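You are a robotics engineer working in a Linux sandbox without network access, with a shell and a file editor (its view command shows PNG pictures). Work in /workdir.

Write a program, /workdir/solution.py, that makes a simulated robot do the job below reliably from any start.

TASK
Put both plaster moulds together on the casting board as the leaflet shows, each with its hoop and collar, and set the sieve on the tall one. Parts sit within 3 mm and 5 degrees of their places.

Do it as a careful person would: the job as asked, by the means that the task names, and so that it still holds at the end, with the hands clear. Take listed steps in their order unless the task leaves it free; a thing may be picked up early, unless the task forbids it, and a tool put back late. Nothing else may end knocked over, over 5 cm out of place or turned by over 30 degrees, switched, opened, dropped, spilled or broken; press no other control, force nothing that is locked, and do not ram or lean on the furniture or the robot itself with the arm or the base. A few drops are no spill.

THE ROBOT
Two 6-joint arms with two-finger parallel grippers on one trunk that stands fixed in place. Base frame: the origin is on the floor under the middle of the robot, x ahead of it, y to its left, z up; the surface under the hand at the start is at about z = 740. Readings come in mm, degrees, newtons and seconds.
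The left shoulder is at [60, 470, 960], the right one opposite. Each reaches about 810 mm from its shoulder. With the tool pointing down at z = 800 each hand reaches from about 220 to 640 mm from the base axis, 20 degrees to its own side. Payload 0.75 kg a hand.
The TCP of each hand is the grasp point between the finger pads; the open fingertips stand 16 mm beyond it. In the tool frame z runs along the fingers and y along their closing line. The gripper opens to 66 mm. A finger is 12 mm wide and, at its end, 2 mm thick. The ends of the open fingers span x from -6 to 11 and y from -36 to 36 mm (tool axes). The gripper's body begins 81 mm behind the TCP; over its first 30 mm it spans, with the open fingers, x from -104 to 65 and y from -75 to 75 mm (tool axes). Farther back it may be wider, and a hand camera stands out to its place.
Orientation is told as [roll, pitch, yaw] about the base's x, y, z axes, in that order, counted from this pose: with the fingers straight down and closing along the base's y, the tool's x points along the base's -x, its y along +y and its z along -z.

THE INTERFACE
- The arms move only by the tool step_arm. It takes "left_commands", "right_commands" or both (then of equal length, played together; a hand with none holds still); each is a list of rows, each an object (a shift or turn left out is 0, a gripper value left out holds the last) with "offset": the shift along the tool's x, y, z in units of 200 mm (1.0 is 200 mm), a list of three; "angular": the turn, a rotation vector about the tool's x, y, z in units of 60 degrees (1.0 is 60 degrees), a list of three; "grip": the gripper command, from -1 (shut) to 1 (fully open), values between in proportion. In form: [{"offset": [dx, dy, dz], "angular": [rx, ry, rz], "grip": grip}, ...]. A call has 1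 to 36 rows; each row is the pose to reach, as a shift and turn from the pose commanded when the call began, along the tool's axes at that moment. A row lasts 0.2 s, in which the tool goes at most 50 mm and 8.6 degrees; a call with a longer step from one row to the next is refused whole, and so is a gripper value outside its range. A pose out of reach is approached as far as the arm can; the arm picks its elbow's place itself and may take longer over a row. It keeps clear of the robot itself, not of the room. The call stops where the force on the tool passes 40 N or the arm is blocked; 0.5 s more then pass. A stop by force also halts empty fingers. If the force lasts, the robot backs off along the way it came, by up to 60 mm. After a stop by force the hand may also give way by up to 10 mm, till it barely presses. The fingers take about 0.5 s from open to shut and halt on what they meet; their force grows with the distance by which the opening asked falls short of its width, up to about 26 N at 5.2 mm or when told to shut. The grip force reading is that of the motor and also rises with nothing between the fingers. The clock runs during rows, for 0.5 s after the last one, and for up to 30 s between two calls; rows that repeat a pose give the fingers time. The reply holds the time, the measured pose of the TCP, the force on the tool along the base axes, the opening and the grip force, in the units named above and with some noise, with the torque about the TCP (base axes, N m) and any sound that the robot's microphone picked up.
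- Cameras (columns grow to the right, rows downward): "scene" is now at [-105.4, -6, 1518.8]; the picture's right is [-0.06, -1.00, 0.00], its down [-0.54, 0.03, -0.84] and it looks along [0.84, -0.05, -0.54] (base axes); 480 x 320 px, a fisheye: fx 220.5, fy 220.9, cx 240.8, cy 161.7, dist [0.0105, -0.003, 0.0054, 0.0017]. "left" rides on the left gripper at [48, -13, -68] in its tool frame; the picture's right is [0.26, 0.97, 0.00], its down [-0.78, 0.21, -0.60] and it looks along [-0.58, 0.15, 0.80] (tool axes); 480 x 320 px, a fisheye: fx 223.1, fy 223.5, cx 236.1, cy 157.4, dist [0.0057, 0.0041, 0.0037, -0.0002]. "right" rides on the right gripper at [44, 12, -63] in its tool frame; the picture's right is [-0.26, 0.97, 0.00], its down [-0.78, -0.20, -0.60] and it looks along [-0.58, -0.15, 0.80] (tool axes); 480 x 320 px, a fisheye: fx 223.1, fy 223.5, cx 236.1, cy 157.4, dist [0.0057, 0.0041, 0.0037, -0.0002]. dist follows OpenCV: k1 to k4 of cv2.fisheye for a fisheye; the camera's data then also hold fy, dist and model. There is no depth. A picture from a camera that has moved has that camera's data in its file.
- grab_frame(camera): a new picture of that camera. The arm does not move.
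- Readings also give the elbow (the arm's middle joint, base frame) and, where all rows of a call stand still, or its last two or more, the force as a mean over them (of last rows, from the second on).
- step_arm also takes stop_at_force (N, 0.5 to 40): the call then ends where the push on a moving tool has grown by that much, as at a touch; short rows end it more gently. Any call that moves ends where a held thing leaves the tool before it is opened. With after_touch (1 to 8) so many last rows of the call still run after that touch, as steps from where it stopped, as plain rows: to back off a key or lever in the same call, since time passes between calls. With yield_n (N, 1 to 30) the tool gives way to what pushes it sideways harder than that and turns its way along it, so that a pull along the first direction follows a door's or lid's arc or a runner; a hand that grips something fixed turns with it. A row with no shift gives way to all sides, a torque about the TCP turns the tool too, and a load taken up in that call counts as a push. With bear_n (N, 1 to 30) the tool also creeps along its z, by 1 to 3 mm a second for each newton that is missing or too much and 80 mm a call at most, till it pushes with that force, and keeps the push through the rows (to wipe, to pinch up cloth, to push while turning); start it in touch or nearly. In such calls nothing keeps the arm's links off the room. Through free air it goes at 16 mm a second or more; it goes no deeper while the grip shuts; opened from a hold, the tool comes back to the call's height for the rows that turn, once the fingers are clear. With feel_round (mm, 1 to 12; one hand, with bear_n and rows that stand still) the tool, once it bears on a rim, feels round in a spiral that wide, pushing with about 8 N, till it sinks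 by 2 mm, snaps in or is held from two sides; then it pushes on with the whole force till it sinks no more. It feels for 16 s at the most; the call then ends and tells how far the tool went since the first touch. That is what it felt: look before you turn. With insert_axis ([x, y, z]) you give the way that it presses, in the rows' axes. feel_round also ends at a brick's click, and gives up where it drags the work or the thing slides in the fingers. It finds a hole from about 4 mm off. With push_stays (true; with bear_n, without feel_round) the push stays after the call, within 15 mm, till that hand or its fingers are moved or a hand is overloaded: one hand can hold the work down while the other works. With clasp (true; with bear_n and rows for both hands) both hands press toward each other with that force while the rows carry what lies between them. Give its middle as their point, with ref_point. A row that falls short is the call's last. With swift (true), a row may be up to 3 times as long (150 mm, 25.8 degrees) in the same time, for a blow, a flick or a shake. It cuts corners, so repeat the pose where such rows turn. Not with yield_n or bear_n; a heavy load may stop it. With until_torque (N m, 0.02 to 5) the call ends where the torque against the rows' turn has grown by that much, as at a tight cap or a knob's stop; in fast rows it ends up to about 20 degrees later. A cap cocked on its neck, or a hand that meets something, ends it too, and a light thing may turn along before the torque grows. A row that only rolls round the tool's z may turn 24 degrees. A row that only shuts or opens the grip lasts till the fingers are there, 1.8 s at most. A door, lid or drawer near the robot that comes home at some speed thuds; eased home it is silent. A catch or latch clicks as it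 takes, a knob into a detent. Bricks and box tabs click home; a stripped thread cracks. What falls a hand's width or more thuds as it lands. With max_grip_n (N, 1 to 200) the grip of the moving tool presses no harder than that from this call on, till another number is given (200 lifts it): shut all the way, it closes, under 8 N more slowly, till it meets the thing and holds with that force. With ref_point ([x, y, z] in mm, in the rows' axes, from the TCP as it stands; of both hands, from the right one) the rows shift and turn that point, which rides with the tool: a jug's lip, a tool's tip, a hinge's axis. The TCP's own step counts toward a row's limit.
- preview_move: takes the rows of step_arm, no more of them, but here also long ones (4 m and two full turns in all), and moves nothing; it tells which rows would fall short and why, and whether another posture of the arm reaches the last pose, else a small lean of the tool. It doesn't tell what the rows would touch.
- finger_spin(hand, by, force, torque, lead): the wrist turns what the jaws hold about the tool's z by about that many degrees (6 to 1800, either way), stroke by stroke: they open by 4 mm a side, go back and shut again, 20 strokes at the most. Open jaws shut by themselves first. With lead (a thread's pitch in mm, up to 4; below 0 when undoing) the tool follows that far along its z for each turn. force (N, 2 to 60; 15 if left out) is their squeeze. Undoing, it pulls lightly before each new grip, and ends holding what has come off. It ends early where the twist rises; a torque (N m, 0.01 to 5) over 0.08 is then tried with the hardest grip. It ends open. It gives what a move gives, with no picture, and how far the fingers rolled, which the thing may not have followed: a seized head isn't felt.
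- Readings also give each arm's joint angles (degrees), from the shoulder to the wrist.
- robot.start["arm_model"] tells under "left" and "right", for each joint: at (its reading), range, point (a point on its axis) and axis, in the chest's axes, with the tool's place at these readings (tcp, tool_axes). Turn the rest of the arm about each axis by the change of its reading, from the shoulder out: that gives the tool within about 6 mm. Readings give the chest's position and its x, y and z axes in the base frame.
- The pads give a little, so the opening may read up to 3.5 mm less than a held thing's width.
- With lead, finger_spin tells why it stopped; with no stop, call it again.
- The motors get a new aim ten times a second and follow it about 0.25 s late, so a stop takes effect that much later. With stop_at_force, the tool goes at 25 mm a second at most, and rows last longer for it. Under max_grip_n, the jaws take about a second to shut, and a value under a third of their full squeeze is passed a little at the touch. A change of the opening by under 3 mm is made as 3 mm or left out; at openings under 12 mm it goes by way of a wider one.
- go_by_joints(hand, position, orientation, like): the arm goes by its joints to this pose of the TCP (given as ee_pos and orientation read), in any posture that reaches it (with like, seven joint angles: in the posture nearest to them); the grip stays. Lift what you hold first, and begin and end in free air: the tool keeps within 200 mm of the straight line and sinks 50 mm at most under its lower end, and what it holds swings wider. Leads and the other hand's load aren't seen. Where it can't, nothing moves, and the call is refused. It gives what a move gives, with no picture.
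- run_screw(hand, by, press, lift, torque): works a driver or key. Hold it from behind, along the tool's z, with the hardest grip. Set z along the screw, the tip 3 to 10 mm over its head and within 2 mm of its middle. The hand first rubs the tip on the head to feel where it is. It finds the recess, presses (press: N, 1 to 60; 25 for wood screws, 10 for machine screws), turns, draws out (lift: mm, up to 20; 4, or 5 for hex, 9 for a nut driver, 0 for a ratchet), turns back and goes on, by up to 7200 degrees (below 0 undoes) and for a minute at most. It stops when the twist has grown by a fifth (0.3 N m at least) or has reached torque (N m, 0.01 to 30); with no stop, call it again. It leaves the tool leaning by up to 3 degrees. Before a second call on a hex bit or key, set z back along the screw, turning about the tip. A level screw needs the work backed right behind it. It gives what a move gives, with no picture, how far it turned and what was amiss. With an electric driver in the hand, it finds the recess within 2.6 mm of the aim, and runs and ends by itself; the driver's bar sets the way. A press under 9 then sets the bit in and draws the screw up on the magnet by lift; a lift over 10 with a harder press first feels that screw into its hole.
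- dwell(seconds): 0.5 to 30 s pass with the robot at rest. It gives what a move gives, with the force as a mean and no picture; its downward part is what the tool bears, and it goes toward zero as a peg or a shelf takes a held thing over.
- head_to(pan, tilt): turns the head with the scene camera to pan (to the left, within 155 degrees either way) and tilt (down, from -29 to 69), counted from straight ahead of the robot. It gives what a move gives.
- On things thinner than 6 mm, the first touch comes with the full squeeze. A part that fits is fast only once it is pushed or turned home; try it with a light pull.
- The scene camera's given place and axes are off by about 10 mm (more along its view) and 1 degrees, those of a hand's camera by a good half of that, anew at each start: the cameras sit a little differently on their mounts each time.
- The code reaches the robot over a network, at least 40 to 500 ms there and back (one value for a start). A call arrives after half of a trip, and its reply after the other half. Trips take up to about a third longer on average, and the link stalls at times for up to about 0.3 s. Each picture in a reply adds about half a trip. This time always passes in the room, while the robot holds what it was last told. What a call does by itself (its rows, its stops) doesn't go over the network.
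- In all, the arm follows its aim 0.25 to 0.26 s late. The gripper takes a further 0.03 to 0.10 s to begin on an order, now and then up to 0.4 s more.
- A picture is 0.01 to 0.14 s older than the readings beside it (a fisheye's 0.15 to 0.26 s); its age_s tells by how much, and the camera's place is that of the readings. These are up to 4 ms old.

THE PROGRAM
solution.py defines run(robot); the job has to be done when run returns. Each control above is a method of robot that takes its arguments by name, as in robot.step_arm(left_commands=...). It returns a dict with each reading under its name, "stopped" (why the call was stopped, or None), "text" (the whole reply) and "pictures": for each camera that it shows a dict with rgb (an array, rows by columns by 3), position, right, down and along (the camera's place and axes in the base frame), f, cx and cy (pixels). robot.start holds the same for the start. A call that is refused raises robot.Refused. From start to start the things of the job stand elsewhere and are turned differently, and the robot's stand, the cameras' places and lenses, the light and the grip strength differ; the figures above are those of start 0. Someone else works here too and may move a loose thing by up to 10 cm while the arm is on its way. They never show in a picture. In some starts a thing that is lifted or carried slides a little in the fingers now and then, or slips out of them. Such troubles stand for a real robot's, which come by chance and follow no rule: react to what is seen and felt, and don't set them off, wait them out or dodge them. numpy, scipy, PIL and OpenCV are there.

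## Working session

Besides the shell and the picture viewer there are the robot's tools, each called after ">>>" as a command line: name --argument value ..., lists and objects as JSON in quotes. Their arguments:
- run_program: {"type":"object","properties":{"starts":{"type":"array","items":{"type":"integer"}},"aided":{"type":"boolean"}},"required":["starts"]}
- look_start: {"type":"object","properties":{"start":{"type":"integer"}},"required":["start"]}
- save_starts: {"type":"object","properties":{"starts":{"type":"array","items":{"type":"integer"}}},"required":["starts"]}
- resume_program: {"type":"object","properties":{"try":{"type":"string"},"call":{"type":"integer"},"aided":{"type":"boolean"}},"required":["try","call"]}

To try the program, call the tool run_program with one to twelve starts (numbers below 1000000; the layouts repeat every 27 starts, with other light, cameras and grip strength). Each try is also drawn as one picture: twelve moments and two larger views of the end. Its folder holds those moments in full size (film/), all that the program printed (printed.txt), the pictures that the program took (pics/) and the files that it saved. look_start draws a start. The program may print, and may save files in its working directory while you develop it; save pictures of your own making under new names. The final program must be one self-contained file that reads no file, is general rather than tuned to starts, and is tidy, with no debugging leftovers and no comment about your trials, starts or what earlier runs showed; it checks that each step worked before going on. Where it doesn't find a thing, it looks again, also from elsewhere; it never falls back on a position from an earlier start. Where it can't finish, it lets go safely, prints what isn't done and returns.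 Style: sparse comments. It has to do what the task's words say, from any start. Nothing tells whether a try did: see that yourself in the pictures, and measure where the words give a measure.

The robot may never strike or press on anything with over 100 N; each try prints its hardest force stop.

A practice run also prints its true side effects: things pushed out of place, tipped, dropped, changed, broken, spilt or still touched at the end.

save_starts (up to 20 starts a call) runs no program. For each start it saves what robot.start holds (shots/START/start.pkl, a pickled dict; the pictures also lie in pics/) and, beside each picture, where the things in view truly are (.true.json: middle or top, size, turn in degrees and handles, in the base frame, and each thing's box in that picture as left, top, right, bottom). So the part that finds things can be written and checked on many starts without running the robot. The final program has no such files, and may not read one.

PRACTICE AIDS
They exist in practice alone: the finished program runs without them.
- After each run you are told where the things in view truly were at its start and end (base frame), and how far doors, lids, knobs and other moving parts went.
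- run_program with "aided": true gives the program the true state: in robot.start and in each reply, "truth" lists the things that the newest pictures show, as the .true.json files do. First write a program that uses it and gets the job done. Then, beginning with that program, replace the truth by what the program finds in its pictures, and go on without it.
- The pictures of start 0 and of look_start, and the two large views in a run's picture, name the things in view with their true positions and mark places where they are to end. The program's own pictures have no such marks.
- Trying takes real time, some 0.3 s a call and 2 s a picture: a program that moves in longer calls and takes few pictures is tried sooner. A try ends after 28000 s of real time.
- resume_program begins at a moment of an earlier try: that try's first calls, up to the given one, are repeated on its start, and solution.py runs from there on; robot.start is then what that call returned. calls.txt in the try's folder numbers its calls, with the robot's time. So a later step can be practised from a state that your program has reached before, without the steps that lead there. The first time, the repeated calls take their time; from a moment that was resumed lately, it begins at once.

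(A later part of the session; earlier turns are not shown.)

```bash
cd /workdir/dev; cat g_plan.py h_moves.py
```

```text
from f_find import *


# ------------------------------------------------------------------ grasps

def block(*sides):
    ticks = [np.linspace(a, b, int((b - a) / 17) + 2) for a, b in sides]
    X = np.stack(np.meshgrid(*ticks), -1).reshape(-1, 3)
    return X[((X == X.min(0)) | (X == X.max(0))).any(1)]


PALM = np.vstack([block((-40, 26), (-76, 76), (-125, -72)), block((-104, -40), (-45, 45), (-125, -81)),
                  block((24, 68), (-30, 30), (-125, -48)), block((-35, 35), (-35, 35), (-235, -125))])
PAD = np.array([(x, np.interp(-z, -FINGER[:, 0], FINGER[:, 3]), z) for z in np.arange(16, -45, -2.0)
                for x in np.linspace(*(np.interp(-z, -FINGER[:, 0], FINGER[:, k]) for k in (1, 2)), 7)])

# Kind, radius and height of the point between the pads, lowest height of the fingertips, greatest width of the jaws,
# bearings about the part's axis, and whether the jaws close along the radius.
ROUND = range(0, 360, 15)
HOOP_WALL = [a for a in ROUND if 20 < a % 180 < 160]
HOLDS = [('vfoot', 0, 24, 17.2, 46, [a + b for a in ROUND[::6] for b in (-18, -9, 0, 9, 18)], True),
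         ('efoot', 0, 24, 17.5, 30, [a + b for a in (90, 270) for b in range(-45, 46, 15)], True),
         ('quarter', 31, 88, 81, 32, range(-21, 22, 7), True), ('quarter', 31.4, 86, 79, 64, (0,), False),
         ('half', 25.5, 48, 39, 20, range(-60, 61, 15), True),
         ('rhoop', 61, 8, 2.5, 13, (0, 180), False), ('rhoop', 46.6, 8, 2.5, 7, HOOP_WALL, True),
         ('bhoop', 49, 8, 2.5, 13, (0, 180), False), ('bhoop', 34.7, 8, 2.5, 7, HOOP_WALL, True),
         ('vcollar', 29, 18, 9, 31, ROUND, True), ('ecollar', 0, 15, 8, 61, ROUND, True), ('sieve', 0, 24, 15, 61, ROUND, True)]
# Kind, roll of the lying part, and the fingertips' place along, across and above its axis.
TOPPLED_HOLDS = [('quarter', 0, 73, 0, -40), ('quarter', 180, 73, 0, 21), ('quarter', 135, 73, 22, 9), ('quarter', 225, 73, -22, 9),
                 ('half', 13, 38, 26, -6), ('half', -13, 38, -26, -6), ('half', 180, 42, 0, 7)]


@functools.cache
def hand_points(width):
    heights = (16, 11, 6, 0, -7, -15, -25, -35, -45, -55, -70)
    return np.vstack([*(finger_ring(z, width, sign) for z in heights for sign in (-1, 1)), PALM])


def tightness(room):
    return 5 * np.exp(-room / 1.5) if room > .8 else np.inf


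class Grasp:
    """The tool's pose in a part's axes, the jaws' width on the part, the way back out, and the room on that way
    between the part and the fingers at some openings."""

    def __init__(self, shape, T, width, cost):
        self.pose, self.width = T, width
        tips = apply(T, hand_points(66)[:32])[:, 2].min()
        self.back = np.clip((shape.high[2] + 6 - tips) / max(-T[2, 2], .1), 20, 45)
        self.way = np.array([shift(0, 0, -s) for s in np.linspace(0, self.back, 5)])
        self.room = {opening: min(shape.distance(apply(T @ U, hand_points(opening))).min() for U in self.way)
                     for opening in {min(round(width + more), 66) for more in (6, 9, 12, 16)}}
        self.cost = cost + tightness(max(self.room.values()))

    def turned(self, angle):
        other = copy.copy(self)
        other.pose = turn('z', angle) @ self.pose
        return other


def close_jaws(shape, T):
    """The jaws' width on the shape, and the tool's pose once it is centred on it."""
    reach, stops = np.arange(0, 34, .5, np.float32), []
    for sign in (-1, 1):
        X = apply(T, PAD * [1, sign, 1]) + sign * reach[:, None, None] * T[:3, 1]
        gaps = shape.distance(X).min(1)
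        free = np.flatnonzero(gaps <= 0).max(initial=-1) + 1
        stops.append(reach[free] - gaps[free] if 0 < free < len(reach) else 99)
    return sum(stops), T @ shift(0, (stops[1] - stops[0]) / 2, 0)


@functools.cache
def upright_grasps(kind):
    shape, found = SHAPES[kind], []
    for radius, height, floor, widest, bearings, radial in (hold[1:] for hold in HOLDS if hold[0] == kind):
        for flip, lean, bearing in itertools.product((0, 180) if radius else (0,), range(-50, 51, 5), bearings if shape.sector else bearings[:1]):
            R = turn('z', flip + 90 * radial) @ DOWN @ turn('y', lean)
            tip = apply(R, [(FINGER[0, 1], 0, 16), (FINGER[0, 2], 0, 16)])
            offset = (floor - height + np.ptp(tip[:, 2]) / 2) / R[2, 2] * R[:3, 2] - tip.mean(0)
            options = [(*close_jaws(shape, turn('z', bearing) @ shift(radius, aside, height) @ shift(*offset) @ R), abs(aside))
                       for aside in (range(-6, 7, 2) if radius and radial else (0,))]
            width, T, _ = min(options, key=lambda option: option[0] + .25 * option[2])
            hidden = kind.endswith('hoop') and inv(T)[0, 3] < -20
            if width < widest and not hidden:
                cost = (lean / 28) ** 2 + (not 7 < width < 61)
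                if shape.sector:
                    camera_above = max(np.degrees(np.arcsin(T[2, 0])) - 5, 0)
                    cost += .6 * (bearing / max(*bearings, 1)) ** 2 + (camera_above / 12) ** 2
                grasp = Grasp(shape, T, width, cost)
                found += [grasp] if shape.sector else [grasp.turned(other - bearing) for other in bearings]
    return found


@functools.cache
def toppled_grasps(kind):
    shape, found = SHAPES[kind], []
    for (_, roll, *tips), flip, lean in itertools.product([h for h in TOPPLED_HOLDS if h[0] == kind], (0, 180), range(10, 51, 5)):
        T = turn('z', -roll) @ turn('y', -90) @ shift(*tips) @ turn('y', lean) @ turn('z', flip) @ DOWN @ shift(0, 0, -16)
        width, T = close_jaws(shape, T)
        if width < 64.5:
            found.append(Grasp(shape, T, width, ((lean - 40) / 25) ** 2))
    return found


def grasps(thing, W):
    return [grasp for grasp in (toppled_grasps if toppled(W) else upright_grasps)(thing.kind) if grasp.cost < np.inf]


# ---------------------------------------------------------------- planning

LIMITS = np.array([(-140, 140), (-60, 78), (14, 150), (-150, 150), (15, 122), (-168, 168)]).T
CLUTTER_TOP = TABLE + 290


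def strain(q):
    """A cost that grows toward the joints' limits and is infinite beyond them."""
    margins = np.minimum(q - LIMITS[0], LIMITS[1] - q)
    return np.where((margins > 0).all(-1), np.exp(-abs(margins) / 8) @ [2, 2, 7, 2, 3, 2], np.inf)


def straight(world, side, A, B, pitch):
    """Joint angles along the straight line from A to B, or None."""
    x = untwist(inv(A) @ B)
    n = int(max(np.linalg.norm(x[:3]) / pitch, np.linalg.norm(x[3:]) / 4)) + 2
    path = world.joints_for(side, A @ [twist(x * s) for s in np.linspace(0, 1, n)])
    return path if (path > LIMITS[0]).all() and (path < LIMITS[1]).all() and abs(np.diff(path, axis=0)).max() < 30 else None


def clearance(world, poses, cloud, obstacles):
    """For each of the tool's poses, how near its cloud of points comes to the table, the clutter or an obstacle."""
    poses = np.array(poses, np.float32)
    X = cloud.astype(np.float32) @ poses[:, :3, :3].transpose(0, 2, 1) + poses[:, None, :3, 3]
    i, j = (np.clip((X[..., k] - CORNER[k]) / CELL + .5, 0, CELLS[k] - 1).astype(int) for k in (0, 1))
    gaps = np.minimum(X[..., 2] - TABLE, np.maximum(world.clutter[i, j] - 8, X[..., 2] - CLUTTER_TOP))
    for shoulder in SHOULDER.values():
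        gaps = np.minimum(gaps, np.maximum(np.hypot(X[..., 0] - shoulder[0], X[..., 1] - shoulder[1]) - 125, X[..., 2] - 1020))
    for shape, W in obstacles:
        middle, half = apply(W, shape.middle), abs(W[:3, :3]) @ (shape.high - shape.middle) + 30
        near = (X[..., 2] < middle[2] + half[2]) & (abs(X[..., 0] - middle[0]) < half[0]) & (abs(X[..., 1] - middle[1]) < half[1])
        if near.any():
            gaps[near] = np.minimum(gaps[near], shape.distance(apply(inv(W), X[near])))
    return np.minimum(gaps.min(1), 30)


def others(world, thing=None):
    return [(t.shape, t.pose) for t in world.standing() if t is not thing] + world.planned


def load_points(thing, T, width):
    """The hand's points with those of the thing that it holds at T."""
    points = thing.shape.points
    return np.vstack([hand_points(round(width)), apply(T, points[::1 + len(points) // 300]), apply(T, thing.shape.solid[:80])])


def stance(world, side, thing, W, grasp):
    """What the surroundings add to the cost of coming in to this grasp on the thing at W, and the best opening for that."""
    way, obstacles = W @ grasp.pose @ grasp.way, others(world, thing)
    if straight(world, side, way[0], way[-1], 50) is None or clearance(world, way[::4], PALM, obstacles).min() < 5:
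        return np.inf, max(grasp.room, key=grasp.room.get)
    room = {opening: min(own, clearance(world, way, hand_points(opening)[:-len(PALM)], obstacles).min())
            for opening, own in grasp.room.items()}
    opening = max(room, key=lambda opening: room[opening] + .03 * opening)
    return tightness(room[opening]) - tightness(max(grasp.room.values())), opening


def exits(world, side, T, cloud, obstacles, level, margin):
    """The best way from T to where the cloud is above the level and clear by the margin: aside if need be, then up."""
    lowest, best = apply(T, cloud)[:, 2].min() - TABLE, (np.inf, None)
    for distance in (0, 35, 80):
        for bearing in np.radians(np.arange(0, 360, 30)) if distance else (0,):
            aside = distance * np.array([np.cos(bearing), np.sin(bearing), .3])
            rise = max(level - lowest - aside[2], 0)
            steps = np.r_[np.arange(0, min(distance + rise, 24), 6), np.arange(24, distance + rise, 12), distance + rise]
            poses = [shift(*aside * min(s / max(distance, 1), 1) + [0, 0, max(s - distance, 0)]) @ T for s in steps]
            if strain(world.joints_for(side, poses[-1])) == np.inf:
                continue
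            gaps = clearance(world, poses, cloud, obstacles)
            if gaps[-1] >= margin and (gaps >= np.minimum(gaps[0] - .6 + .2 * steps, margin * .8)).all():
                legs = [straight(world, side, A, B, pitch=15) for A, B in ((T, shift(*aside) @ T), (shift(*aside) @ T, poses[-1]))]
                cost = np.exp(-gaps / 6).sum()
                if all(leg is not None for leg in legs) and cost < best[0]:
                    best = cost, [leg for leg, length in zip(legs, (distance, rise)) if length > 1]
        if best[1] is not None:
            break
    return best[1]


def crossing(world, side, corners, cloud, obstacles, margin):
    """Whether the joints can go evenly from corner to corner."""
    for a, b in zip(corners, corners[1:]):
        n = int((abs(b - a) * [1, 1, 1, .5, .5, .25]).max() / 1.3) + 2
        if clearance(world, [world.tool(side, q) for q in np.linspace(a, b, n)], cloud, obstacles).min() < margin:
            return False
    return True


def route(world, side, start, end, cloud, obstacles, lowest=20):
    """Legs (paths of joint angles) out and across, and legs down to the end, no higher than they have to be; or None."""
    if max(strain(world.joints_for(side, T)) for T in (start, end)) == np.inf:
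        return None
    for margin in (14, 7, 2):
        out, into = None, None
        for level in range(lowest, 240, 30):
            out, into = (new if new is not None else old for old, new in
                         zip((out, into), (exits(world, side, T, cloud, obstacles, level, margin) for T in (start, end))))
            if out is not None and into is not None:
                a = out[-1][-1] if out else world.joints_for(side, start)
                b = into[-1][-1] if into else world.joints_for(side, end)
                for lift in (0, 6, 14) if level < 200 else (0, 6, 14, 25):
                    middle = (a + b) / 2 - [0, lift, 0, 0, 0, 0]
                    if crossing(world, side, (a, middle, b), cloud, obstacles, margin):
                        return [*out, np.array([a, middle, b])], [leg[::-1] for leg in into[::-1]]
    return None
from g_plan import *


# ------------------------------------------------------------------- moves

LIFT = 16
AWKWARD = 4.5


class Move:
    """One arm's taking a thing, which first rises by lift, to a goal with one grasp."""

    def __init__(self, side, thing, grasp, lift, goal, cost):
        self.side, self.thing, self.grasp, self.lift, self.goal, self.cost = side, thing, grasp, lift, goal, cost
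        self.opening = 0


def reach_cost(world, side, T, rise):
    """The strain at the tool's poses and above them, with more near where an attempt has failed."""
    cost = np.maximum(*(strain(world.joints_for(side, shift(0, 0, z) @ T)) for z in (0, rise)))
    for U in (U for failed, U in world.failed if failed == side):
        cost = cost + 3 * np.exp(-np.linalg.norm((T - U) * [2, 2, 2, .04], axis=(-2, -1)))
    return cost


def takings(world, thing, W, rise):
    """Costs, sides and grasps for holding the thing at W, the cheapest first, whether or not there is room."""
    holds, found = grasps(thing, W), []
    for side in SIDES if holds else ():
        costs = reach_cost(world, side, W @ [grasp.pose for grasp in holds], rise)
        found += [(cost + grasp.cost, side, grasp) for cost, grasp in zip(costs, holds) if cost < np.inf]
    return sorted(found, key=lambda taking: taking[0])


def best_takings(world, thing, W, rise, count):
    checked = ((cost + stance(world, side, thing, W, grasp)[0], side, grasp) for cost, side, grasp in takings(world, thing, W, rise))
    return list(itertools.islice((taking for taking in checked if taking[0] < np.inf), count))


def plan_move(world, thing, start, lift, goals, entry, held=None):
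    """The cheapest move from start to one of the goals, which the thing enters from above; or None.
    held is the side and the grasp if the thing is in a hand already."""
    options = [(0, *held)] if held else takings(world, thing, start, lift)
    room = functools.cache(lambda side, k, grasp: stance(world, side, thing, [*goals, start][k], grasp)[0])
    queue, tries = [], 0
    for i, (cost, side, grasp) in enumerate(options):
        ends = np.array(goals) @ grasp.pose
        swing = abs(world.joints_for(side, ends) - world.joints_for(side, start @ grasp.pose))[:, 3:].sum(1)
        costs = cost + 1.5 * reach_cost(world, side, ends, entry + 5) + swing / 200
        queue += [(costs[k], False, i, k) for k in np.flatnonzero(costs < np.inf)]
    heapq.heapify(queue)
    while queue and tries < 12:
        cost, checked, i, k = heapq.heappop(queue)
        _, side, grasp = options[i]
        if not checked:
            cost += 0 if held else room(side, -1, grasp)
            if cost < np.inf and room(side, k, grasp) < np.inf:
                heapq.heappush(queue, (cost + room(side, k, grasp), True, i, k))
            continue
        tries += 1
        ends = shift(0, 0, lift) @ start @ grasp.pose, shift(0, 0, entry) @ goals[k] @ grasp.pose
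        if route(world, side, *ends, load_points(thing, inv(grasp.pose), grasp.width), others(world, thing)):
            return Move(side, thing, grasp, lift, goals[k], cost)
    return None


def free_spots(world, thing):
    """Upright poses for the thing on bare table among where things have stood: a row of 12 headings for each spot."""
    radius = np.linalg.norm((thing.shape.points - thing.shape.middle)[:, :2], axis=1).max()
    spots = GROUND[::7, ::7][((world.clutter > radius + 70) & (world.bare > radius + 25))[::7, ::7]]
    for shape, W in others(world, thing):
        spots = spots[shape.distance(apply(inv(W), spots + [0, 0, 10])) > radius + 25]
    return np.reshape([shift(*p) @ turned(upright(thing.kind), (0, 0, 0), range(0, 360, 30)) for p in spots], (-1, 12, 4, 4))


def ease(world, options, poses):
    """For each of a thing's poses, the cost of the cheapest of the options there."""
    costs = (cost + reach_cost(world, side, poses @ grasp.pose, LIFT) for cost, side, grasp in options)
    return functools.reduce(np.minimum, costs, np.full(poses.shape[:-2], np.inf))


def plan_detour(world, thing, start, lift, place, held=None, later=()):
    """A move to a spot on the table from which either arm can take the thing to the place, also once the later things stand.
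    Failing that, a move to any spot, at an infinite cost; or None."""
    spots, period, found = free_spots(world, thing), max(YAW_PERIOD[thing.kind] // 30, 1), []
    goals, entry = place.goals(world), place.entry
    there = ease(world, [(0, *held)] if held else best_takings(world, thing, start, lift, 30), spots)
    with world.foreseeing(later):
        onward = ease(world, best_takings(world, thing, goals[0], entry, 20), spots)
    onward = np.tile(onward.reshape(-1, 12 // period, period).min(1), 12 // period)
    costs = there + np.minimum(onward, 30) + np.linalg.norm(spots[..., :3, 3] - goals[0][:3, 3], axis=-1) / 300
    for k in [k for k in np.argsort(costs.min(1)) if costs[k].min() < np.inf][:14]:
        spot = spots[k, costs[k].argmin()]
        first = plan_move(world, thing, start, lift, [spot], LIFT, held)
        if first:
            with world.foreseeing(later):
                second = plan_move(world, thing, spot, LIFT, goals, entry)
            first.cost = max(first.cost, second.cost if second else np.inf) + 1.2
            found.append(first)
            if sum(move.cost < np.inf for move in found) == 3 or first.cost < AWKWARD:
                break
    return min(found, key=lambda move: move.cost, default=None)


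# ------------------------------------------------------------ the assembly

class Place:
    """Where one part goes: on the axis of its supports, so high above the table and so turned on the board."""

    def __init__(self, label, kind, supports, height, yaw, entry, aside=0):
        self.label, self.kind, self.supports, self.height = label, kind, supports, height
        self.yaw, self.entry, self.aside = yaw, entry, aside
        self.thing, self.checked = None, False

    def goals(self, world):
        """The poses, all equally right, in which the part may end."""
        under = [p.thing.pose if p.thing else p.goals(world)[0] for p in self.supports] or [world.board.pose]
        x, y, _ = np.mean([apply(W, [0, self.aside, TABLE + self.height - W[2, 3]]) for W in under], 0)
        yaw = yaw_of(world.board.pose)
        if SHAPES[self.kind].sector:
            yaw += wrap(yaw_of(under[0]) - yaw, 90)
        return [planar(x, y, TABLE + self.height, yaw + self.yaw + more) for more in range(0, 360, max(YAW_PERIOD[self.kind], 15))]

    def goal_near(self, world, W):
        return min(self.goals(world), key=lambda goal: abs(wrap(yaw_of(goal) - yaw_of(W))))

    def error(self, world, thing):
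        """How far the thing is from sitting here; 1 is as much as can be let pass."""
        middle, goal = shift(*thing.shape.middle), self.goal_near(world, thing.pose)
        x = untwist(inv(goal @ middle) @ thing.pose @ middle)
        aside, yaw = (3.2, 5) if thing.shape.sector else (2.2, 4) if YAW_PERIOD[self.kind] > 1 else (2.2, 360)
        return max(np.hypot(*x[:2]) / aside, abs(x[2]) / 2.6, np.hypot(*x[3:5]) / 4, abs(x[5]) / yaw)


def leaflet():
    """The places, step by step."""
    vase = Place('vase foot', 'vfoot', [], 16, 0, 15, aside=70)
    egg = Place('egg cup foot', 'efoot', [], 16, 90, 15, aside=-80)
    halves = [Place('egg cup half', 'half', [egg], 32, yaw, 14) for yaw in (0, 180)]
    quarters = [Place('vase quarter', 'quarter', [vase], 32, yaw, 14) for yaw in (0, 270, 180, 90)]
    hoops = [Place('blue hoop', 'bhoop', halves, 62, 90, 37), Place('red hoop', 'rhoop', quarters, 90, 90, 49)]
    collars = [Place('egg cup collar', 'ecollar', halves, 86, 0, 13), Place('vase collar', 'vcollar', quarters, 126, 0, 13)]
    return [[vase, egg], halves + quarters, hoops, collars, [Place('sieve', 'sieve', collars[1:], 150, 0, 13)]]


def lift_for(thing, place):
    return LIFT if thing.loose else max(place.entry, LIFT)


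def plan_filling(world, place, spare):
    """The next move toward filling the place with one of the spare things, and whether it ends there."""
    goals, standing = place.goals(world), [t for t in spare if not toppled(t.pose)]
    moves = filter(None, (plan_move(world, t, t.pose, lift_for(t, place), goals, place.entry) for t in standing))
    direct = min(moves, key=lambda move: move.cost, default=None)
    if direct and direct.cost < AWKWARD:
        return direct, True
    for thing in [direct.thing] if direct else spare:
        detour = plan_detour(world, thing, thing.pose, lift_for(thing, place), place)
        if detour and (detour.cost < (direct.cost if direct else np.inf) or toppled(thing.pose)):
            return detour, False
    return direct, True


def plan_staging(world, places, thing):
    """A move to a better spot for a part that has toppled, or that the moulds would hem in by its turn; or None."""
    place = [p for p in places if p.kind == thing.kind and not p.thing][-1]
    later = [(SHAPES[p.kind], p.goals(world)[0]) for p in places[:places.index(place)] if not p.thing]

    def cost():
        return min((taking[0] for taking in best_takings(world, thing, thing.pose, LIFT, 8)), default=np.inf)
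    with world.foreseeing(later):
        then = cost()
    if toppled(thing.pose) or then > max(cost() + .2, 3.5):
        detour = plan_detour(world, thing, thing.pose, LIFT, place, later=later)
        if detour and (toppled(thing.pose) or detour.cost < then + 3):
            return detour
    return None


def vantages(world, side, target):
    """Up to three poses, well apart, from which the hand looks down at the target."""
    options, chosen = [], {}
    for bearing, lean, distance in itertools.product(range(0, 360, 30), (30, 15, 0), (100, 140)):
        T = planar(*target, bearing) @ turn('y', -lean) @ DOWN @ shift(0, 0, -distance)
        options.append((strain(world.joints_for(side, T)) - lean / 15 + distance / 80, bearing, T))
    for cost, bearing, T in sorted(options, key=lambda option: option[0]):
        if cost < 4 and all(abs(wrap(bearing - other)) > 45 for other in chosen) and clearance(world, [T], hand_points(66), others(world))[0] > 20:
            chosen[bearing] = T
    return sorted(list(chosen.values())[:3], key=lambda T: world.joints_for(side, T)[5])
```

```bash
cd /workdir/dev; cat i_arm.py j_see.py devkit.py z_dev.py
```

```text
from h_moves import *


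# -------------------------------------------------------------------- arms

PARK = np.array([0., -15, 115, 0, 80, 0])
ELBOW_SET = 11.31
SLACK = np.array([.04, .1, .06, .08, .08, .2])
LEARNING = np.array([.25, .5, .25, .25, .25, .25])
FAST, SLOW, CREEP = 30, 8, 4


class Trouble(Exception):
    """A step didn't work; what was under way has to be planned anew."""


class NoWay(Trouble):
    """The hand has stayed where it was."""


def slopes_of(function, q):
    return np.array([(function(q + .01 * e) - function(q)) * 100 for e in np.eye(6)]).T


def read_joints(reply, side):
    """The joint readings in this model's terms, sharpened by the finer reading of the tool's place."""
    r, back, sign = reply[side + '_joint angles'], inv(read_pose(reply, side)), 1 if side == 'right' else -1
    q = np.array([sign * r[0], r[1] + ELBOW_SET, r[3] - ELBOW_SET, sign * r[4], r[5], sign * r[6]])

    def misfit(joints):
        return np.r_[untwist(back @ forward(side, joints)) * [.5, .5, .5, 1, 1, 1], joints - q]
    return q - np.linalg.lstsq(slopes_of(misfit, q), misfit(q), rcond=None)[0]


def row_length(A, B):
    x = untwist(inv(A) @ B)
    return max(np.linalg.norm(x[:3]), 5.5 * np.linalg.norm(x[3:]))


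def eased(side, path, pace):
    """The path's joint angles, row by row: at most pace mm apart, and closer at both ends."""
    dense = [path[0], *(q for a, b in zip(path, path[1:]) for q in np.linspace(a, b, int(abs(b - a).max() / 3) + 2)[1:])]
    steps = [max(row_length(forward(side, a), forward(side, b)), 4 * abs(b - a).max()) for a, b in zip(dense, dense[1:])]
    done = np.r_[0, np.cumsum(steps) + 1e-9]
    for n in itertools.count(2):
        speeds = np.minimum(pace, np.minimum(2 * 2.0 ** np.arange(n).clip(0, 9), 1.5 * 1.7 ** np.arange(n).clip(0, 9)[::-1]))
        if speeds.sum() >= done[-1]:
            marks = np.r_[0, np.cumsum(speeds)] * done[-1] / speeds.sum()
            return np.array([np.interp(marks, done, column) for column in np.transpose(dense)]).T


class Arm:
    """Drives an arm by joint angles, allowing for the friction and sag that keep each joint short of its command."""

    def __init__(self, robot, world, side):
        self.robot, self.world, self.side = robot, world, side
        self.mount = inv(read_pose(robot.start, side)) @ camera_pose(robot.start['pictures'][side])
        self.learnt, self.play, self.way = np.zeros((2, 6)), np.zeros(6), np.ones(6)
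        self.note(robot.start)
        self.command, self.synced = self.joints - self.lag(self.joints, 0), False
        self.resync()

    def note(self, reply):
        self.readings = list(reply[self.side + '_joint angles'])
        self.joints, self.width = read_joints(reply, self.side), reply[self.side + '_grip_width']

    @property
    def tool(self):
        return self.world.tool(self.side, self.joints + self.play)

    @property
    def parked(self):
        return abs(self.joints - PARK).max() < 5

    def lag(self, q, way):
        """Reading minus command where the joints come to rest from moving that way."""
        reach = UPPER * np.sin(np.radians(q[1])) + FORE * np.sin(np.radians(q[1] + q[2]))
        rising = np.array([-.17, .0016 * reach - .5, -.12, -.25, -.25, -.25]) + self.learnt[0]
        falling = np.array([.17, .0052 * reach, .7, .25, .25, .25]) + self.learnt[1]
        return (rising + falling) / 2 + way * (rising - falling) / 2

    def aim(self, command):
        """Sets the joints' command outright: finer than rows, but for free air only."""
        T = forward(self.side, command)
        angles = Rotation.from_matrix((T @ DOWN)[:3, :3]).as_euler('xyz', degrees=True)
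        try:
            reply = self.robot.go_by_joints(hand=self.side, position=T[:3, 3].tolist(), orientation=angles.tolist(), like=self.readings)
        except self.robot.Refused as refusal:
            raise Trouble(f'the {self.side} arm cannot go there') from refusal
        self.note(reply)
        self.command, self.synced = command, not reply['stopped']
        if reply['stopped']:
            raise Trouble(f"the {self.side} arm was stopped ({reply['stopped']})")

    def resync(self):
        """Rows count from the pose last commanded; a short move upward by the joints makes that pose known."""
        self.aim(self.joints - [0, 3, 0, 0, 0, 0])

    def learn(self, q, driven):
        self.learnt[(self.way < 0).astype(int), range(6)] += np.clip(self.joints - q, -1, 1) * driven * LEARNING

    def nudge(self, step, free=True):
        moved = abs(step) > SLACK
        self.way, q = np.where(moved, np.sign(step), self.way), self.joints + step
        self.aim(np.where(moved, q - self.lag(q, self.way), self.command))
        self.learn(q, moved * free)

    def glide(self, T):
        """A short move in which all joints start together: those that turn back take up their slack first."""
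        q = self.world.joints_for(self.side, T) - self.play
        if np.isnan(q).any():
            raise Trouble('out of reach')
        turns = (q - self.joints) * self.way < -SLACK
        if turns.any():
            self.aim(np.where(turns, self.joints - self.lag(self.joints, -.8 * self.way), self.command))
        self.nudge(q - self.joints, free=False)

    def call(self, rows, **options):
        reply = self.robot.step_arm(**{self.side + '_commands': rows}, **options)
        self.note(reply)
        if reply['stopped'] or 'out of reach' in reply['text'] or 'would meet' in reply['text']:
            self.synced = 'commanded pose is now the measured' in reply['text']
            self.command = self.joints if self.synced else self.joints - self.lag(self.joints, 0)
            raise Trouble(f"the {self.side} arm was stopped ({reply['stopped'] or 'short of its aim'})")

    def send(self, commands, **options):
        rows, last = [], self.command
        for q in commands:
            n = int(row_length(forward(self.side, last), forward(self.side, q)) / 42) + 1
            rows, last = rows + list(np.linspace(last, q, n + 1)[1:]), q
        while rows:
            back = inv(forward(self.side, self.command))
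            twists = (untwist(back @ forward(self.side, q)) for q in rows[:36])
            twists = list(itertools.takewhile(lambda x: np.linalg.norm(x[3:]) < 165, twists))
            self.call([dict(offset=(x[:3] / 200).tolist(), angular=(x[3:] / 60).tolist()) for x in twists], **options)
            self.command, rows = rows[len(twists) - 1], rows[len(twists):]

    def follow(self, path, pace, free=True, **options):
        """Goes along a path of joint angles that begins about where the arm is; in free air it learns the lag."""
        path = eased(self.side, path, pace)
        path += np.outer(np.linspace(1, 0, len(path)), self.joints - path[0])
        at, command, commands, driven = self.joints, self.command, [], np.zeros(6, bool)
        for k, q in enumerate(path):
            ahead = path[min(k + 2, len(path) - 1)] - at
            turns = (ahead * self.way < -SLACK) & ((q - at) * self.way < SLACK / 4)
            self.way = np.where(turns, -self.way, self.way)
            moves = turns | (ahead * self.way > SLACK * ~driven)
            at = np.where(moves & ((q - at) * self.way > 0), q, at)
            command, driven = np.where(moves, at - self.lag(at, self.way), command), driven | moves
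            commands.append(command)
        self.send(commands, **options)
        self.learn(at, driven * free)

    def line(self, T, pace=SLOW, **options):
        x = untwist(inv(self.tool) @ T)
        steps = np.linspace(0, 1, int(np.linalg.norm(x[:3]) / 5) + 2)
        path = np.array([self.world.joints_for(self.side, self.tool @ twist(x * s)) for s in steps]) - self.play
        if np.isnan(path).any() or abs(np.diff(path, axis=0)).max() > 30:
            raise Trouble('out of reach')
        self.follow(path, pace, **options)

    def miss(self, T, point, q=None):
        """How a point of the tool has to shift, and the tool to turn, to get to T (base axes)."""
        A = self.world.tool(self.side, (self.joints if q is None else q) + self.play)
        return np.r_[apply(T, point) - apply(A, point), untwist(T @ inv(A))[3:]]

    def settle(self, T, point=(0, 0, 0), tolerance=.9, height=4):
        """Brings a point of the tool over its place: the smaller the miss, the fewer of the stiff big joints are moved."""
        for _ in range(6):
            miss = self.miss(T, point)
            aside, tilt = np.hypot(*miss[:2]), np.hypot(*miss[3:5])
            if abs(miss[2]) > height or aside > 8:
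                used = [0, 1, 2, 3, 4, 5]
            elif aside > 3 or tilt > 1.5:
                used = [0, 2, 3, 4, 5]
            elif aside > tolerance or abs(miss[5]) > tolerance:
                used = [3, 4, 5]
            else:
                return
            weights, step = np.array([1, 1, 1 if 1 in used else .1, .7, .7, 1]), np.zeros(6)
            J = slopes_of(lambda q: self.miss(T, point, q), self.joints)[:, used] * weights[:, None]
            step[used] = -np.linalg.solve(J.T @ J + .02 * np.eye(len(used)), J.T @ (miss * weights))
            self.nudge(step)

    def relax(self):
        """Takes the push off whatever the hand touches."""
        self.send([self.joints - self.lag(self.joints, 0)])

    def grip(self, *widths):
        self.call([{'grip': float(width) / 33 - 1} for width in widths for _ in range(2)])

    def close(self, width):
        """Shuts the jaws on something that wide, in small steps lest it tip."""
        self.grip(*np.arange(min(width + 5, self.width - 3), max(width - 5, 0), -3.1), 0)
from i_arm import *


# ---------------------------------------------------------------- tracking

IN_HAND = np.array([2, 1, 2, 1.5, 3, 1.5])
SET_DOWN = np.array([1.5, 1.5, 1.5, 1.2, 1.2, 1.5])
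SEATED = (.8, .8, .3, .5, .5, 1.5)


def grab(thing, side, tool, grasp):
    """The closing jaws centre the thing between them."""
    held = inv(tool) @ thing.pose
    thing.put(shift(0, apply(inv(grasp) @ inv(held), (0, 0, 0))[1], 0) @ held, IN_HAND, side)


def tally(world, views, thing, W):
    """How much of the thing's outline at W agrees with the pictures, and how much of it they show."""
    return np.sum([(match.agreed, match.seen) for match in (world.match(view, thing, 2, W) for view in views)], 0)


def merit(world, views, thing, W):
    return tally(world, views, thing, W) @ [1, -.3]


def refit_held(world, view, thing):
    """Starts the estimate of a held thing anew if it has clearly slid or swung between the pads."""
    hand = world.hand(view)
    agreed, seen = tally(world, [view], thing, world.refine([view], thing, hand @ thing.pose, IN_HAND / 2, FINE, hand)[0])
    offsets = lattice((4.5, 1.5), (0, 1), (6, 1.5)) @ hand[:3, :3].T
    swings = [0, 4, 8, 13, 19, *range(25, 80 if agreed < .3 * seen - 5 else 0, 6)]
    turns = [turn('y', swing) for swing in {*swings, *np.negative(swings)}] + [turn(axis, angle) for axis in 'xz' for angle in (-8, -4, 4, 8)]
    fits = [world.refine([view], thing, world.search([view], thing, [hand @ T @ thing.pose], offsets), IN_HAND, FINE, hand)[0] for T in turns]
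    jumps = [np.linalg.norm(untwist(inv(hand) @ W @ inv(thing.pose)) / IN_HAND) for W in fits]
    gains = [merit(world, [view], thing, W) - (agreed - .26 * seen) - 2 - jump for W, jump in zip(fits, jumps)]
    if max(gains) > 0:
        thing.put(inv(hand) @ fits[np.argmax(gains)], IN_HAND / 2, view.name)


def refit_set(world, views, thing, goal, spread=SET_DOWN):
    """Finds a thing that has been let go: where it belongs, where it was thought to be, or near there."""
    offsets = lattice((4.5, 1.5), (4.5, 1.5), (3, 3))
    starts = [goal, thing.pose] + [world.search(views, thing, [W], offsets) for W in (goal, thing.pose)]
    fits = [world.refine(views, thing, W, spread, FINE)[0] for W in starts]
    thing.put(fits[np.argmax([merit(world, views, thing, W) - doubt for W, doubt in zip(fits, (0, 2, 3, 3))])], SET_DOWN)


def refit_loose(world, view, thing):
    """A pose near the known one that fits the picture well, for a part that was misjudged or nudged; or None."""
    starts = (world.search([view], thing, [W], lattice((12, 1.5), (12, 1.5), (0, 1))) for W in turned(thing.pose, thing.middle, range(-21, 22, 7)))
    spread = FALLEN if tilt_of(thing.pose) > 3 else STANDING
    W, agreed = max((world.refine([view], thing, W, spread, FINE) for W in starts), key=lambda fit: fit[1])
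    return (W, spread) if agreed > .5 else None


def agreements(world, view, things):
    tallies = {thing: tally(world, [view], thing, None) for thing in things}
    return {thing: agreed / seen for thing, (agreed, seen) in tallies.items() if seen > (60 if thing.loose else 25)}


def observe(world, view, reaches=FINE):
    """Brings the estimate up to date with a hand's picture, and loses the loose parts that are no longer where they were."""
    held = [t for t in world.parts if t.holder == view.name]
    world.age()
    for thing in held:
        world.cov[thing.slot, thing.slot] += np.square(IN_HAND / 5)
        refit_held(world, view, thing)
    things = held + in_sight(world, view, 380)
    world.adjust({view: things}, reaches)
    agreement = agreements(world, view, things)
    refits = {t: refit_loose(world, view, t) for t in agreement if t.loose and agreement[t] < .42}
    if refits or min(agreement.values(), default=1) < .25:
        world.revert()
        for thing, refit in refits.items():
            if refit:
                thing.put(*refit)
            elif agreement[thing] < .3:
                thing.lose()
        world.adjust({view: [t for t in things if t.known and (refits.get(t) or agreement.get(t, 0) >= .25)]}, reaches)
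    world.commit()
from a_geom import *
KIND = {'vase mould foot': 'vfoot', 'vase mould quarter': 'quarter', 'red hoop': 'rhoop', 'vase mould collar': 'vcollar', 'yellow slip sieve': 'sieve', 'egg cup mould foot': 'efoot', 'egg cup mould half': 'half', 'blue hoop': 'bhoop', 'egg cup mould collar': 'ecollar'}
def true_pose(t):
    k = KIND[t['name']]; c = t['centre']; z = t['foot_top_z'][0]
    if k == 'quarter': return planar(c[0], c[1], z, t['yaw']-90) @ planar(-29.7, 0, 0, 0)
    if k == 'half': return planar(c[0], c[1], z, t['yaw']-90) @ planar(-18, 0, 0, 0)
    return planar(c[0], c[1], z, t['yaw'])
from j_job import *
from devkit import *
import pickle, traceback, time
np.set_printoptions(suppress=True, linewidth=220, precision=1)
LOG = []; T0 = time.time(); DEV = dict(truth=[], n=0, t=0, calls=0)
_print = print; OUT = open('dev.txt', 'w')
def say(*a): _print(f"[{DEV['calls']} {DEV['t']:.0f}s]", *a, file=OUT, flush=True)
def print(*a): _print(*a, file=OUT, flush=True); str(a[0]).startswith(('Both', 'Not done')) and _print(*a)
class Rec:
    def __init__(s, r): s.r = r; s.start = r.start; s.Refused = r.Refused
    def __getattr__(s, name):
        f = getattr(s.r, name)
        def g(**kw):
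            rep = f(**kw); DEV['calls'] += 1; DEV['t'] = rep.get('time', DEV['t'])
            if rep.get('truth'): DEV['truth'] = rep['truth']
            tx = rep.get('text', '')
            if rep.get('stopped') or 'sound' in tx or 'out of reach' in tx or 'would meet' in tx: say('TEXT', name, rep.get('stopped'), [l for l in tx.split('\n') if not l.startswith(('left_', 'right_', 'chest', 'head', 'time'))])
            LOG.append((name, kw, dict(rep))); return rep
        return g
def overlay(w, v, label, s=2):
    im = cv2.resize(v.rgb.astype(np.uint8), None, fx=s, fy=s, interpolation=cv2.INTER_CUBIC)
    for t in w.things:
        if t.known and t.holder in (None, v.name) and t.kind != 'fingers':
            m = w.match(v, t, 2); uv = m.spots - m.offsets[:, None] * m.normals
            for u in (uv + .5) * s - .5: cv2.circle(im, (int(round(u[0] * 8)), int(round(u[1] * 8))), 7, (255, 0, 255) if t.holder else (0, 255, 0), -1, cv2.LINE_AA, 3)
    im = np.ascontiguousarray(im if v.name == 'scene' else im[::-1, ::-1]); cv2.putText(im, label, (3, 18), 0, .7, (255, 255, 0), 2); return im
def truth_of(t, W):
    c = [(np.linalg.norm(np.array(x['centre']) - apply(W, t.shape.middle)), i) for i, x in enumerate(DEV['truth']) if KIND.get(x['name']) == t.kind]
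    return DEV['truth'][min(c)[1]] if c else None
def wrapm(cls, name):
    def deco(f):
        old = getattr(cls, name); setattr(cls, name, lambda self, *a, **k: f(old, self, *a, **k))
    return deco
_observe = observe
def observe(w, view, *a, **k):
    before = {t: t.pose for t in w.parts if t.known}
    _observe(w, view, *a, **k); DEV['n'] += 1
    r = agreements(w, view, [t for t in w.parts if t.holder == view.name] + in_sight(w, view, 380))
    say(f'look{DEV["n"]}', ' '.join(f'{t.kind[:2]}{"*" if t.holder else ""}:{q:.2f}' for t, q in r.items()), 'play', np.array2string(view.play, precision=2))
    for t in before:
        if t.known:
            d = untwist(inv(before[t] @ shift(*t.shape.middle)) @ t.pose @ shift(*t.shape.middle))
            if t.holder or abs(d).max() > .8: say('     moved', t.kind, d)
        else: say('LOST', t.kind)
    cv2.imwrite(f'v{DEV["n"]:03d}.jpg', overlay(w, view, str(DEV['n']))[..., ::-1])
@wrapm(Arm, 'settle')
def _(old, arm, T, point=(0, 0, 0), *a, **k):
    m = arm.miss(T, point); c = DEV['calls']; old(arm, T, point, *a, **k); say('  settle', m, '->', arm.miss(T, point), DEV['calls'] - c)
@wrapm(Job, 'pick')
def _(old, job, move, *a, **k):
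    say('PICK', move.thing.kind, move.side, 'at', move.thing.middle, 'lean %.0f w %.1f cost %.1f' % (np.degrees(np.arccos(-move.grasp.pose[2, 2])), move.grasp.width, move.cost), 'to', move.goal[:3, 3], f'real {time.time()-T0:.0f}')
    old(job, move, *a, **k); say('  width', job.arms[move.side].width, 'inhand-nominal', untwist(move.thing.pose @ move.grasp.pose))
@wrapm(Job, 'put')
def _(old, job, move, place=None):
    old(job, move, place); t = move.thing; x = truth_of(t, t.pose); goal = place.goal_near(job.world, move.goal) if place else move.goal
    say('  PUT', t.kind, 'table' if not place else 'ok' if place.checked else 'doubt', 'error', untwist(inv(goal @ shift(*t.shape.middle)) @ t.pose @ shift(*t.shape.middle)), 'est', t.middle, 'truth', x and (x['centre'], x['yaw'], x['tilt']))
@wrapm(Job, 'survey')
def _(old, job):
    old(job); say('survey', f'real {time.time()-T0:.0f}', 'board', untwist(job.world.board.pose), 'missing', [t.kind for t in job.missing()])
    for h in SIDES: say(job.world.state[job.world.slots[h]])
@wrapm(Job, 'search')
def _(old, job):
    lost = job.missing(); old(job); say('SEARCH', [(t.kind, t.known and (t.middle.round(), round(tilt_of(t.pose)))) for t in lost | job.missing()])
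@wrapm(Job, 'inspect')
def _(old, job, place):
    P = [(p, p.thing) for p in job.places if p.thing and not p.checked]
    try: old(job, place)
    finally: say('INSPECT', [(p.kind, round(float(p.error(job.world, t)), 2)) for p, t in P if p.checked or not p.thing])
@wrapm(Job, 'seat')
def _(old, job, arm, thing, hand, entry):
    r = old(job, arm, thing, hand, entry); say('  SEAT', r, arm.miss(hand(0), apply(thing.pose, thing.shape.middle * [1, 1, 0])), 'J', arm.joints); return r
def snap(job):
    w = job.world
    return dict(state=w.state.copy(), cov=w.cov.copy(), things=[(t.kind, t.known, t.holder, getattr(t, 'anchor', None), getattr(t, 'rest', None)) for t in w.things], clutter=w.clutter.astype(np.float16), bare=w.bare.astype(np.float16), failed=list(w.failed),
        arms={s: (a.joints.copy(), a.play.copy(), a.width) for s, a in job.arms.items()}, placed=[p.thing and w.things.index(p.thing) for p in job.places], hints=list(job.hints))
SNAPS = []
@wrapm(Job, 'advance')
def _(old, job):
    if job.world.clutter is not None and not (SNAPS and SNAPS[-1][0] == DEV['calls']): SNAPS.append((DEV['calls'], snap(job)))
    return old(job)
def run(robot):
    try: Job(Rec(robot)).run()
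    except Exception: say(traceback.format_exc()[-500:]); _print('CRASH')
    pickle.dump(dict(start=robot.start, log=LOG), open('log.pkl', 'wb')); pickle.dump(SNAPS, open('snaps.pkl', 'wb')); say(f'end real {time.time()-T0:.0f}')
```

```bash
cd /workdir/dev; cat replay.py; cat t21.py t22.py summ.py show.py seg.sh; ls /workdir/runs | tail -12; ls /workdir/runs/025_start19 | head -30
```

```text
"""Replays a run with its own solution.py and dumps estimator events + planning snapshots."""
import sys,pickle,types,os,copy,numpy as np,io,contextlib
class End(BaseException): pass
def replay(name):
    d=f'/workdir/runs/{name}'; L=pickle.load(open(d+'/log.pkl','rb')); src=open(d+'/solution.py').read(); src=src.split('#DEV')[0].split('import pickle, traceback')[0]
    M=types.ModuleType('old'); exec(compile(src,'old','exec'),M.__dict__)
    class R:
        start=L['start']; Refused=type('Refused',(Exception,),{}); k=0; truth=None
        def __getattr__(s,n):
            def f(**kw):
                if R.k>=len(L['log']): raise End
                nm,k0,rep=L['log'][R.k]
                if nm!=n: print(name,'DIVERGED at',R.k,nm,n); raise End
                R.k+=1; R.truth=rep.get('truth') or R.truth; R.last=rep; return rep
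            return f
    EV=[]
    def snap(job):
        w=job.world
        return dict(state=w.state.copy(),cov=w.cov.copy(),things=[(t.kind,t.known,t.holder,getattr(t,'anchor',None),getattr(t,'rest',None)) for t in w.things],clutter=w.clutter.astype(np.float32),field=w.field,
            arms={s:(a.joints.copy(),a.play.copy(),a.width) for s,a in job.arms.items()},placed=[p.thing and w.things.index(p.thing) for p in job.places])
    def hook(cls,n,f):
        old=getattr(cls,n); setattr(cls,n,lambda self,*a,**k:f(old,self,*a,**k))
    def survey(old,job): old(job); EV.append(('world',R.k,snap(job)))
    hook(M.Job,'survey',survey); hook(M.Job,'search',survey)
    def fill(old,job,place): EV.append(('fill',R.k,job.places.index(place),snap(job))); old(job,place)
    hook(M.Job,'fill',fill)
    def pick(old,job,move,lift):
        job.move=move; EV.append(('pick',R.k,move.side,job.world.things.index(move.thing),move.grasp.pose,move.grasp.width,move.goal)); old(job,move,lift)
    hook(M.Job,'pick',pick)
    def close(old,arm,width): old(arm,width); EV.append(('close',R.k,arm.side,arm.joints.copy(),arm.width))
    hook(M.Arm,'close',close)
    def relax(old,arm): old(arm); EV.append(('relax',R.k,arm.side,arm.joints.copy()))
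    hook(M.Arm,'relax',relax)
    def look(old,job,arm,reaches=M.FINE,released=None):
        r=old(job,arm,reaches,released); w=job.world; t=job.move.thing
        EV.append(('look',R.k,arm.side,R.last['pictures'][arm.side],arm.mount,arm.width,reaches,released and released[1],R.truth,w.place(t,job.view),sys._getframe(3).f_code.co_name+':'+str(sys._getframe(3).f_lineno)))
        return r
    hook(M.Job,'look',look)
    try:
        with contextlib.redirect_stdout(io.StringIO()) as o: M.Job(R()).run()
    except End: print(name,'end',o.getvalue()[-100:])
    except Exception as e: print(name,repr(e))
    pickle.dump(EV,open(d+'/events.pkl','wb')); print(name,len(EV),R.k,len(L['log']),flush=True)
if __name__=='__main__':
    from multiprocessing import Pool
    Pool(2).map(replay,sys.argv[1:],1)
from h_moves import *
from devkit import *
import pickle,json,sys,time
from multiprocessing import Pool
np.set_printoptions(suppress=True,linewidth=200,precision=1)
def world_of(n):
    s=pickle.load(open(f'../shots/{n}/start.pkl','rb')); TT={}
    for c in ('scene','left','right'):
        for t in json.load(open(f'../shots/{n}/pics/000_{c}.true.json'))['things']:
            if t['name'] in KIND: TT[tuple(t['centre'])]=t
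    truth=[(KIND[t['name']],true_pose(t)) for t in TT.values()]
    w=World(['board','fingers','fingers']+[k for k,_ in truth]); v=View('scene',s['pictures']['scene']); b=w.board
    W=w.search([v],b,[planar(500,0,TABLE,0)],lattice((130,4),(160,4),(0,1)))
    b.put(planar(round((W[0,3]-25)/50)*50+25,round(W[1,3]/50)*50,TABLE,0),STANDING)
    for t,(k,T) in zip(w.parts,truth): t.put(T,STANDING)
    bx,by=b.pose[:2,3]; X,Y=GROUND[...,0]-bx,GROUND[...,1]-by
    w.clutter=ndimage.distance_transform_edt(~((X>215)&(abs(Y)<215)|(Y>690)|(Y<-660)))*CELL
    field = np.ones(CELLS, np.uint8)
    cells = np.vstack([apply(t.pose, t.shape.points) - CORNER for t in w.standing()])[:, 1::-1] / CELL
    cv2.fillConvexPoly(field, cv2.convexHull(cells.astype(np.int32)), 0)
    w.bare = ndimage.distance_transform_edt((X>-235)&(w.clutter>0) & (ndimage.distance_transform_edt(field) * CELL < 90)) * CELL
    return w
DEBUG=1
def desc(w,m):
    T=m.goal@m.grasp.pose; return f'{m.side[0]}{np.degrees(np.arccos(-T[2,2])):.0f}{"c" if m.thing.kind=="quarter" and m.grasp.width>50 else ""}/{m.cost:.1f}'+(lambda a:f'!{a:.0f}' if a<27 else '')(min(w.joints_for(m.side,shift(0,0,19)@U)[2] for U in (T,m.thing.pose@m.grasp.pose)))
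def job(n):
    w=world_of(n); t0=time.time(); s=f'{n:2d} {w.board.pose[:2,3]} {len(w.parts)} '; places=[p for st in leaflet() for p in st]
    for t in w.parts:
        m=plan_staging(w,places,t)
        if m: s+=f' STAGE {t.kind[:2]}:{desc(w,m)}'; t.put(m.goal,STANDING)
    for p in places:
        if not all(q.thing for q in p.supports): s+=' SKIP'; continue
        cand=[t for t in w.parts if t.kind==p.kind and all(t is not q.thing for q in places)]
        if not cand: s+=' none'; continue
        s+=' '+p.kind[:2]+':'
        for _ in range(3):
            m,final=plan_filling(w,p,cand)
            if not m: s+='FAIL'; DEBUG and __import__('t22').why(w,cand[0],p.goals(w),p.entry); cand[0].put(p.goals(w)[0],STANDING); p.thing=cand[0]; break
            s+=desc(w,m) if final else f'[via {desc(w,m)}]'; m.thing.put(m.goal,STANDING)
            if final: p.thing=m.thing; s+='v'+''.join(str(len(vantages(w,h,m.thing.middle))) for h in SIDES); break
    return s+f' {time.time()-t0:.0f}s'
if __name__=='__main__':
    for s in Pool(2).imap(job,[int(a) for a in sys.argv[1:]]): print(s,flush=True)
from t21 import *
from collections import Counter
def why(w,t,G,entry):
    print(t.kind,apply(t.pose,t.shape.middle).round(),round(yaw_of(t.pose)),'goals',[(g[:3,3].round(),round(yaw_of(g))) for g in G[:2]])
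    for side in SIDES:
        take=[];put=[];both=[]
        for g in grasps(t,t.pose):
            lean=round(np.degrees(np.arccos(-g.pose[2,2])))
            a=float(reach_cost(w,side,t.pose@g.pose,LIFT)); b=reach_cost(w,side,np.array(G)@g.pose,entry)
            sa=stance(w,side,t,t.pose,g)[0] if a<np.inf else np.inf; sb=min([c+stance(w,side,t,W,g)[0] for W,c in zip(G,b) if c<np.inf],default=np.inf)
            if a<np.inf: take.append((round(a+sa,1),lean))
            if min(b)<np.inf: put.append((round(sb,1),lean))
            if a+sa+sb<np.inf: both.append((round(a+sa+sb+g.cost,1),lean))
        f=lambda L:(len(L),sum(c<np.inf for c,_ in L),' '.join(f'{c}/{l}' for c,l in sorted(L)[:5]))
        print(' ',side,'take',f(take),'put',f(put),'both',f(both))
import sys,glob,re
for d in sorted(glob.glob(f'/workdir/runs/{sys.argv[1]}*')):
    L=open(d+('/dev.txt' if __import__('os').path.exists(d+'/dev.txt') else '/printed.txt')).read().split('\n'); L=[l for i,l in enumerate(L) if l!=L[i-1]]; print('==',d.split('/')[-1]); line=''
    for l in L:
        m=re.match(r'\[(\d+) (\d+)s\]\s*(.*)',l)
        if not m:
            if l.strip(' .'): line+=' <<'+l.strip()[:90]+'>>'
            continue
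        c,t,x=m.groups()
        if x.startswith('PICK'): w=x.split(); line+=f' |{c}:{w[1][:2]}{w[2][0].upper()}'+re.search(r'lean (\d+)',x).group(1)+('c' if w[1]=='quarter' and float(re.search(r' w (\S+)',x).group(1))>50 else '')
        elif x.startswith('SEAT False'): line+=' x'
        elif x.startswith('PUT'):
            e=[float(a) for a in re.search(r'error \[(.*?)\]',x).group(1).split()]; tl=re.search(r', (\d+)\)$',x)
            line+={'table':'_','ok':'','doubt':'?'}[x.split()[2]]
            if max(map(abs,e))>3 or tl and int(tl.group(1))>1: line+=f' E{e} tilt{tl and tl.group(1)}'
        elif x.startswith('INSPECT'): line+=' I'+','.join(a[:2]+b for a,b in re.findall(r"'(\w+)', ([\d.]+)",x))
        elif x.startswith(('SEARCH','LOST')): line+=' '+re.sub(r'array|[\s\']','',x)
        elif x.startswith('TEXT'): line+=' '+x[5:85]
        elif x.startswith('end'): line+=f' END {t}s '+x[4:]
        elif x.startswith(('Traceback','"','File')) or 'Error' in x: line+=' '+x[:80]
    print(line)
import sys,cv2,numpy as np,glob
ims=[]; A=sys.argv[1:]; n=sum('_' not in a or '.' in a for a in A)
for a in A:
    if '_' in a and '.' not in a: run=glob.glob(f'/workdir/runs/{a}*')[0]; continue
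    im=cv2.imread(f'{run}/v{int(a):03d}.jpg' if a.isdigit() else sorted(glob.glob(f'{run}/film/*'))[int(a[1:])] if a[0]=='f' else f'{run}/{a}')
    ims.append(cv2.resize(im,(690,460) if n<5 else (540,360),interpolation=cv2.INTER_AREA))
n=2 if len(ims)<5 else 3
while len(ims)%n and len(ims)>1: ims.append(ims[0]*0)
cv2.imwrite('/workdir/tmp/a.png',np.vstack([np.hstack(ims[i:i+n]) for i in range(0,len(ims),n)]))
awk -v a="$2" -v b="$3" '{n=substr($1,2)+0} /^\[/{p=(n>=a&&n<=b)} p' $(ls /workdir/runs/$1/dev.txt /workdir/runs/$1/printed.txt 2>/dev/null | head -1) | cut -c1-${4:-150} | sed 's/ play \[.*//'
024_start30
024_start33
024_start34
024_start49
025_start19
025_start26
025_start28
025_start32
025_start34
025_start37
025_start38
025_start39
calls.txt
film
film.png
log.pkl
pics
printed.txt
solution.py
v001.jpg
v002.jpg
v003.jpg
v004.jpg
v005.jpg
v006.jpg
v007.jpg
v008.jpg
v009.jpg
v010.jpg
v011.jpg
v012.jpg
v013.jpg
v014.jpg
v015.jpg
v016.jpg
v017.jpg
v018.jpg
v019.jpg
v020.jpg
v021.jpg
v022.jpg
v023.jpg
```

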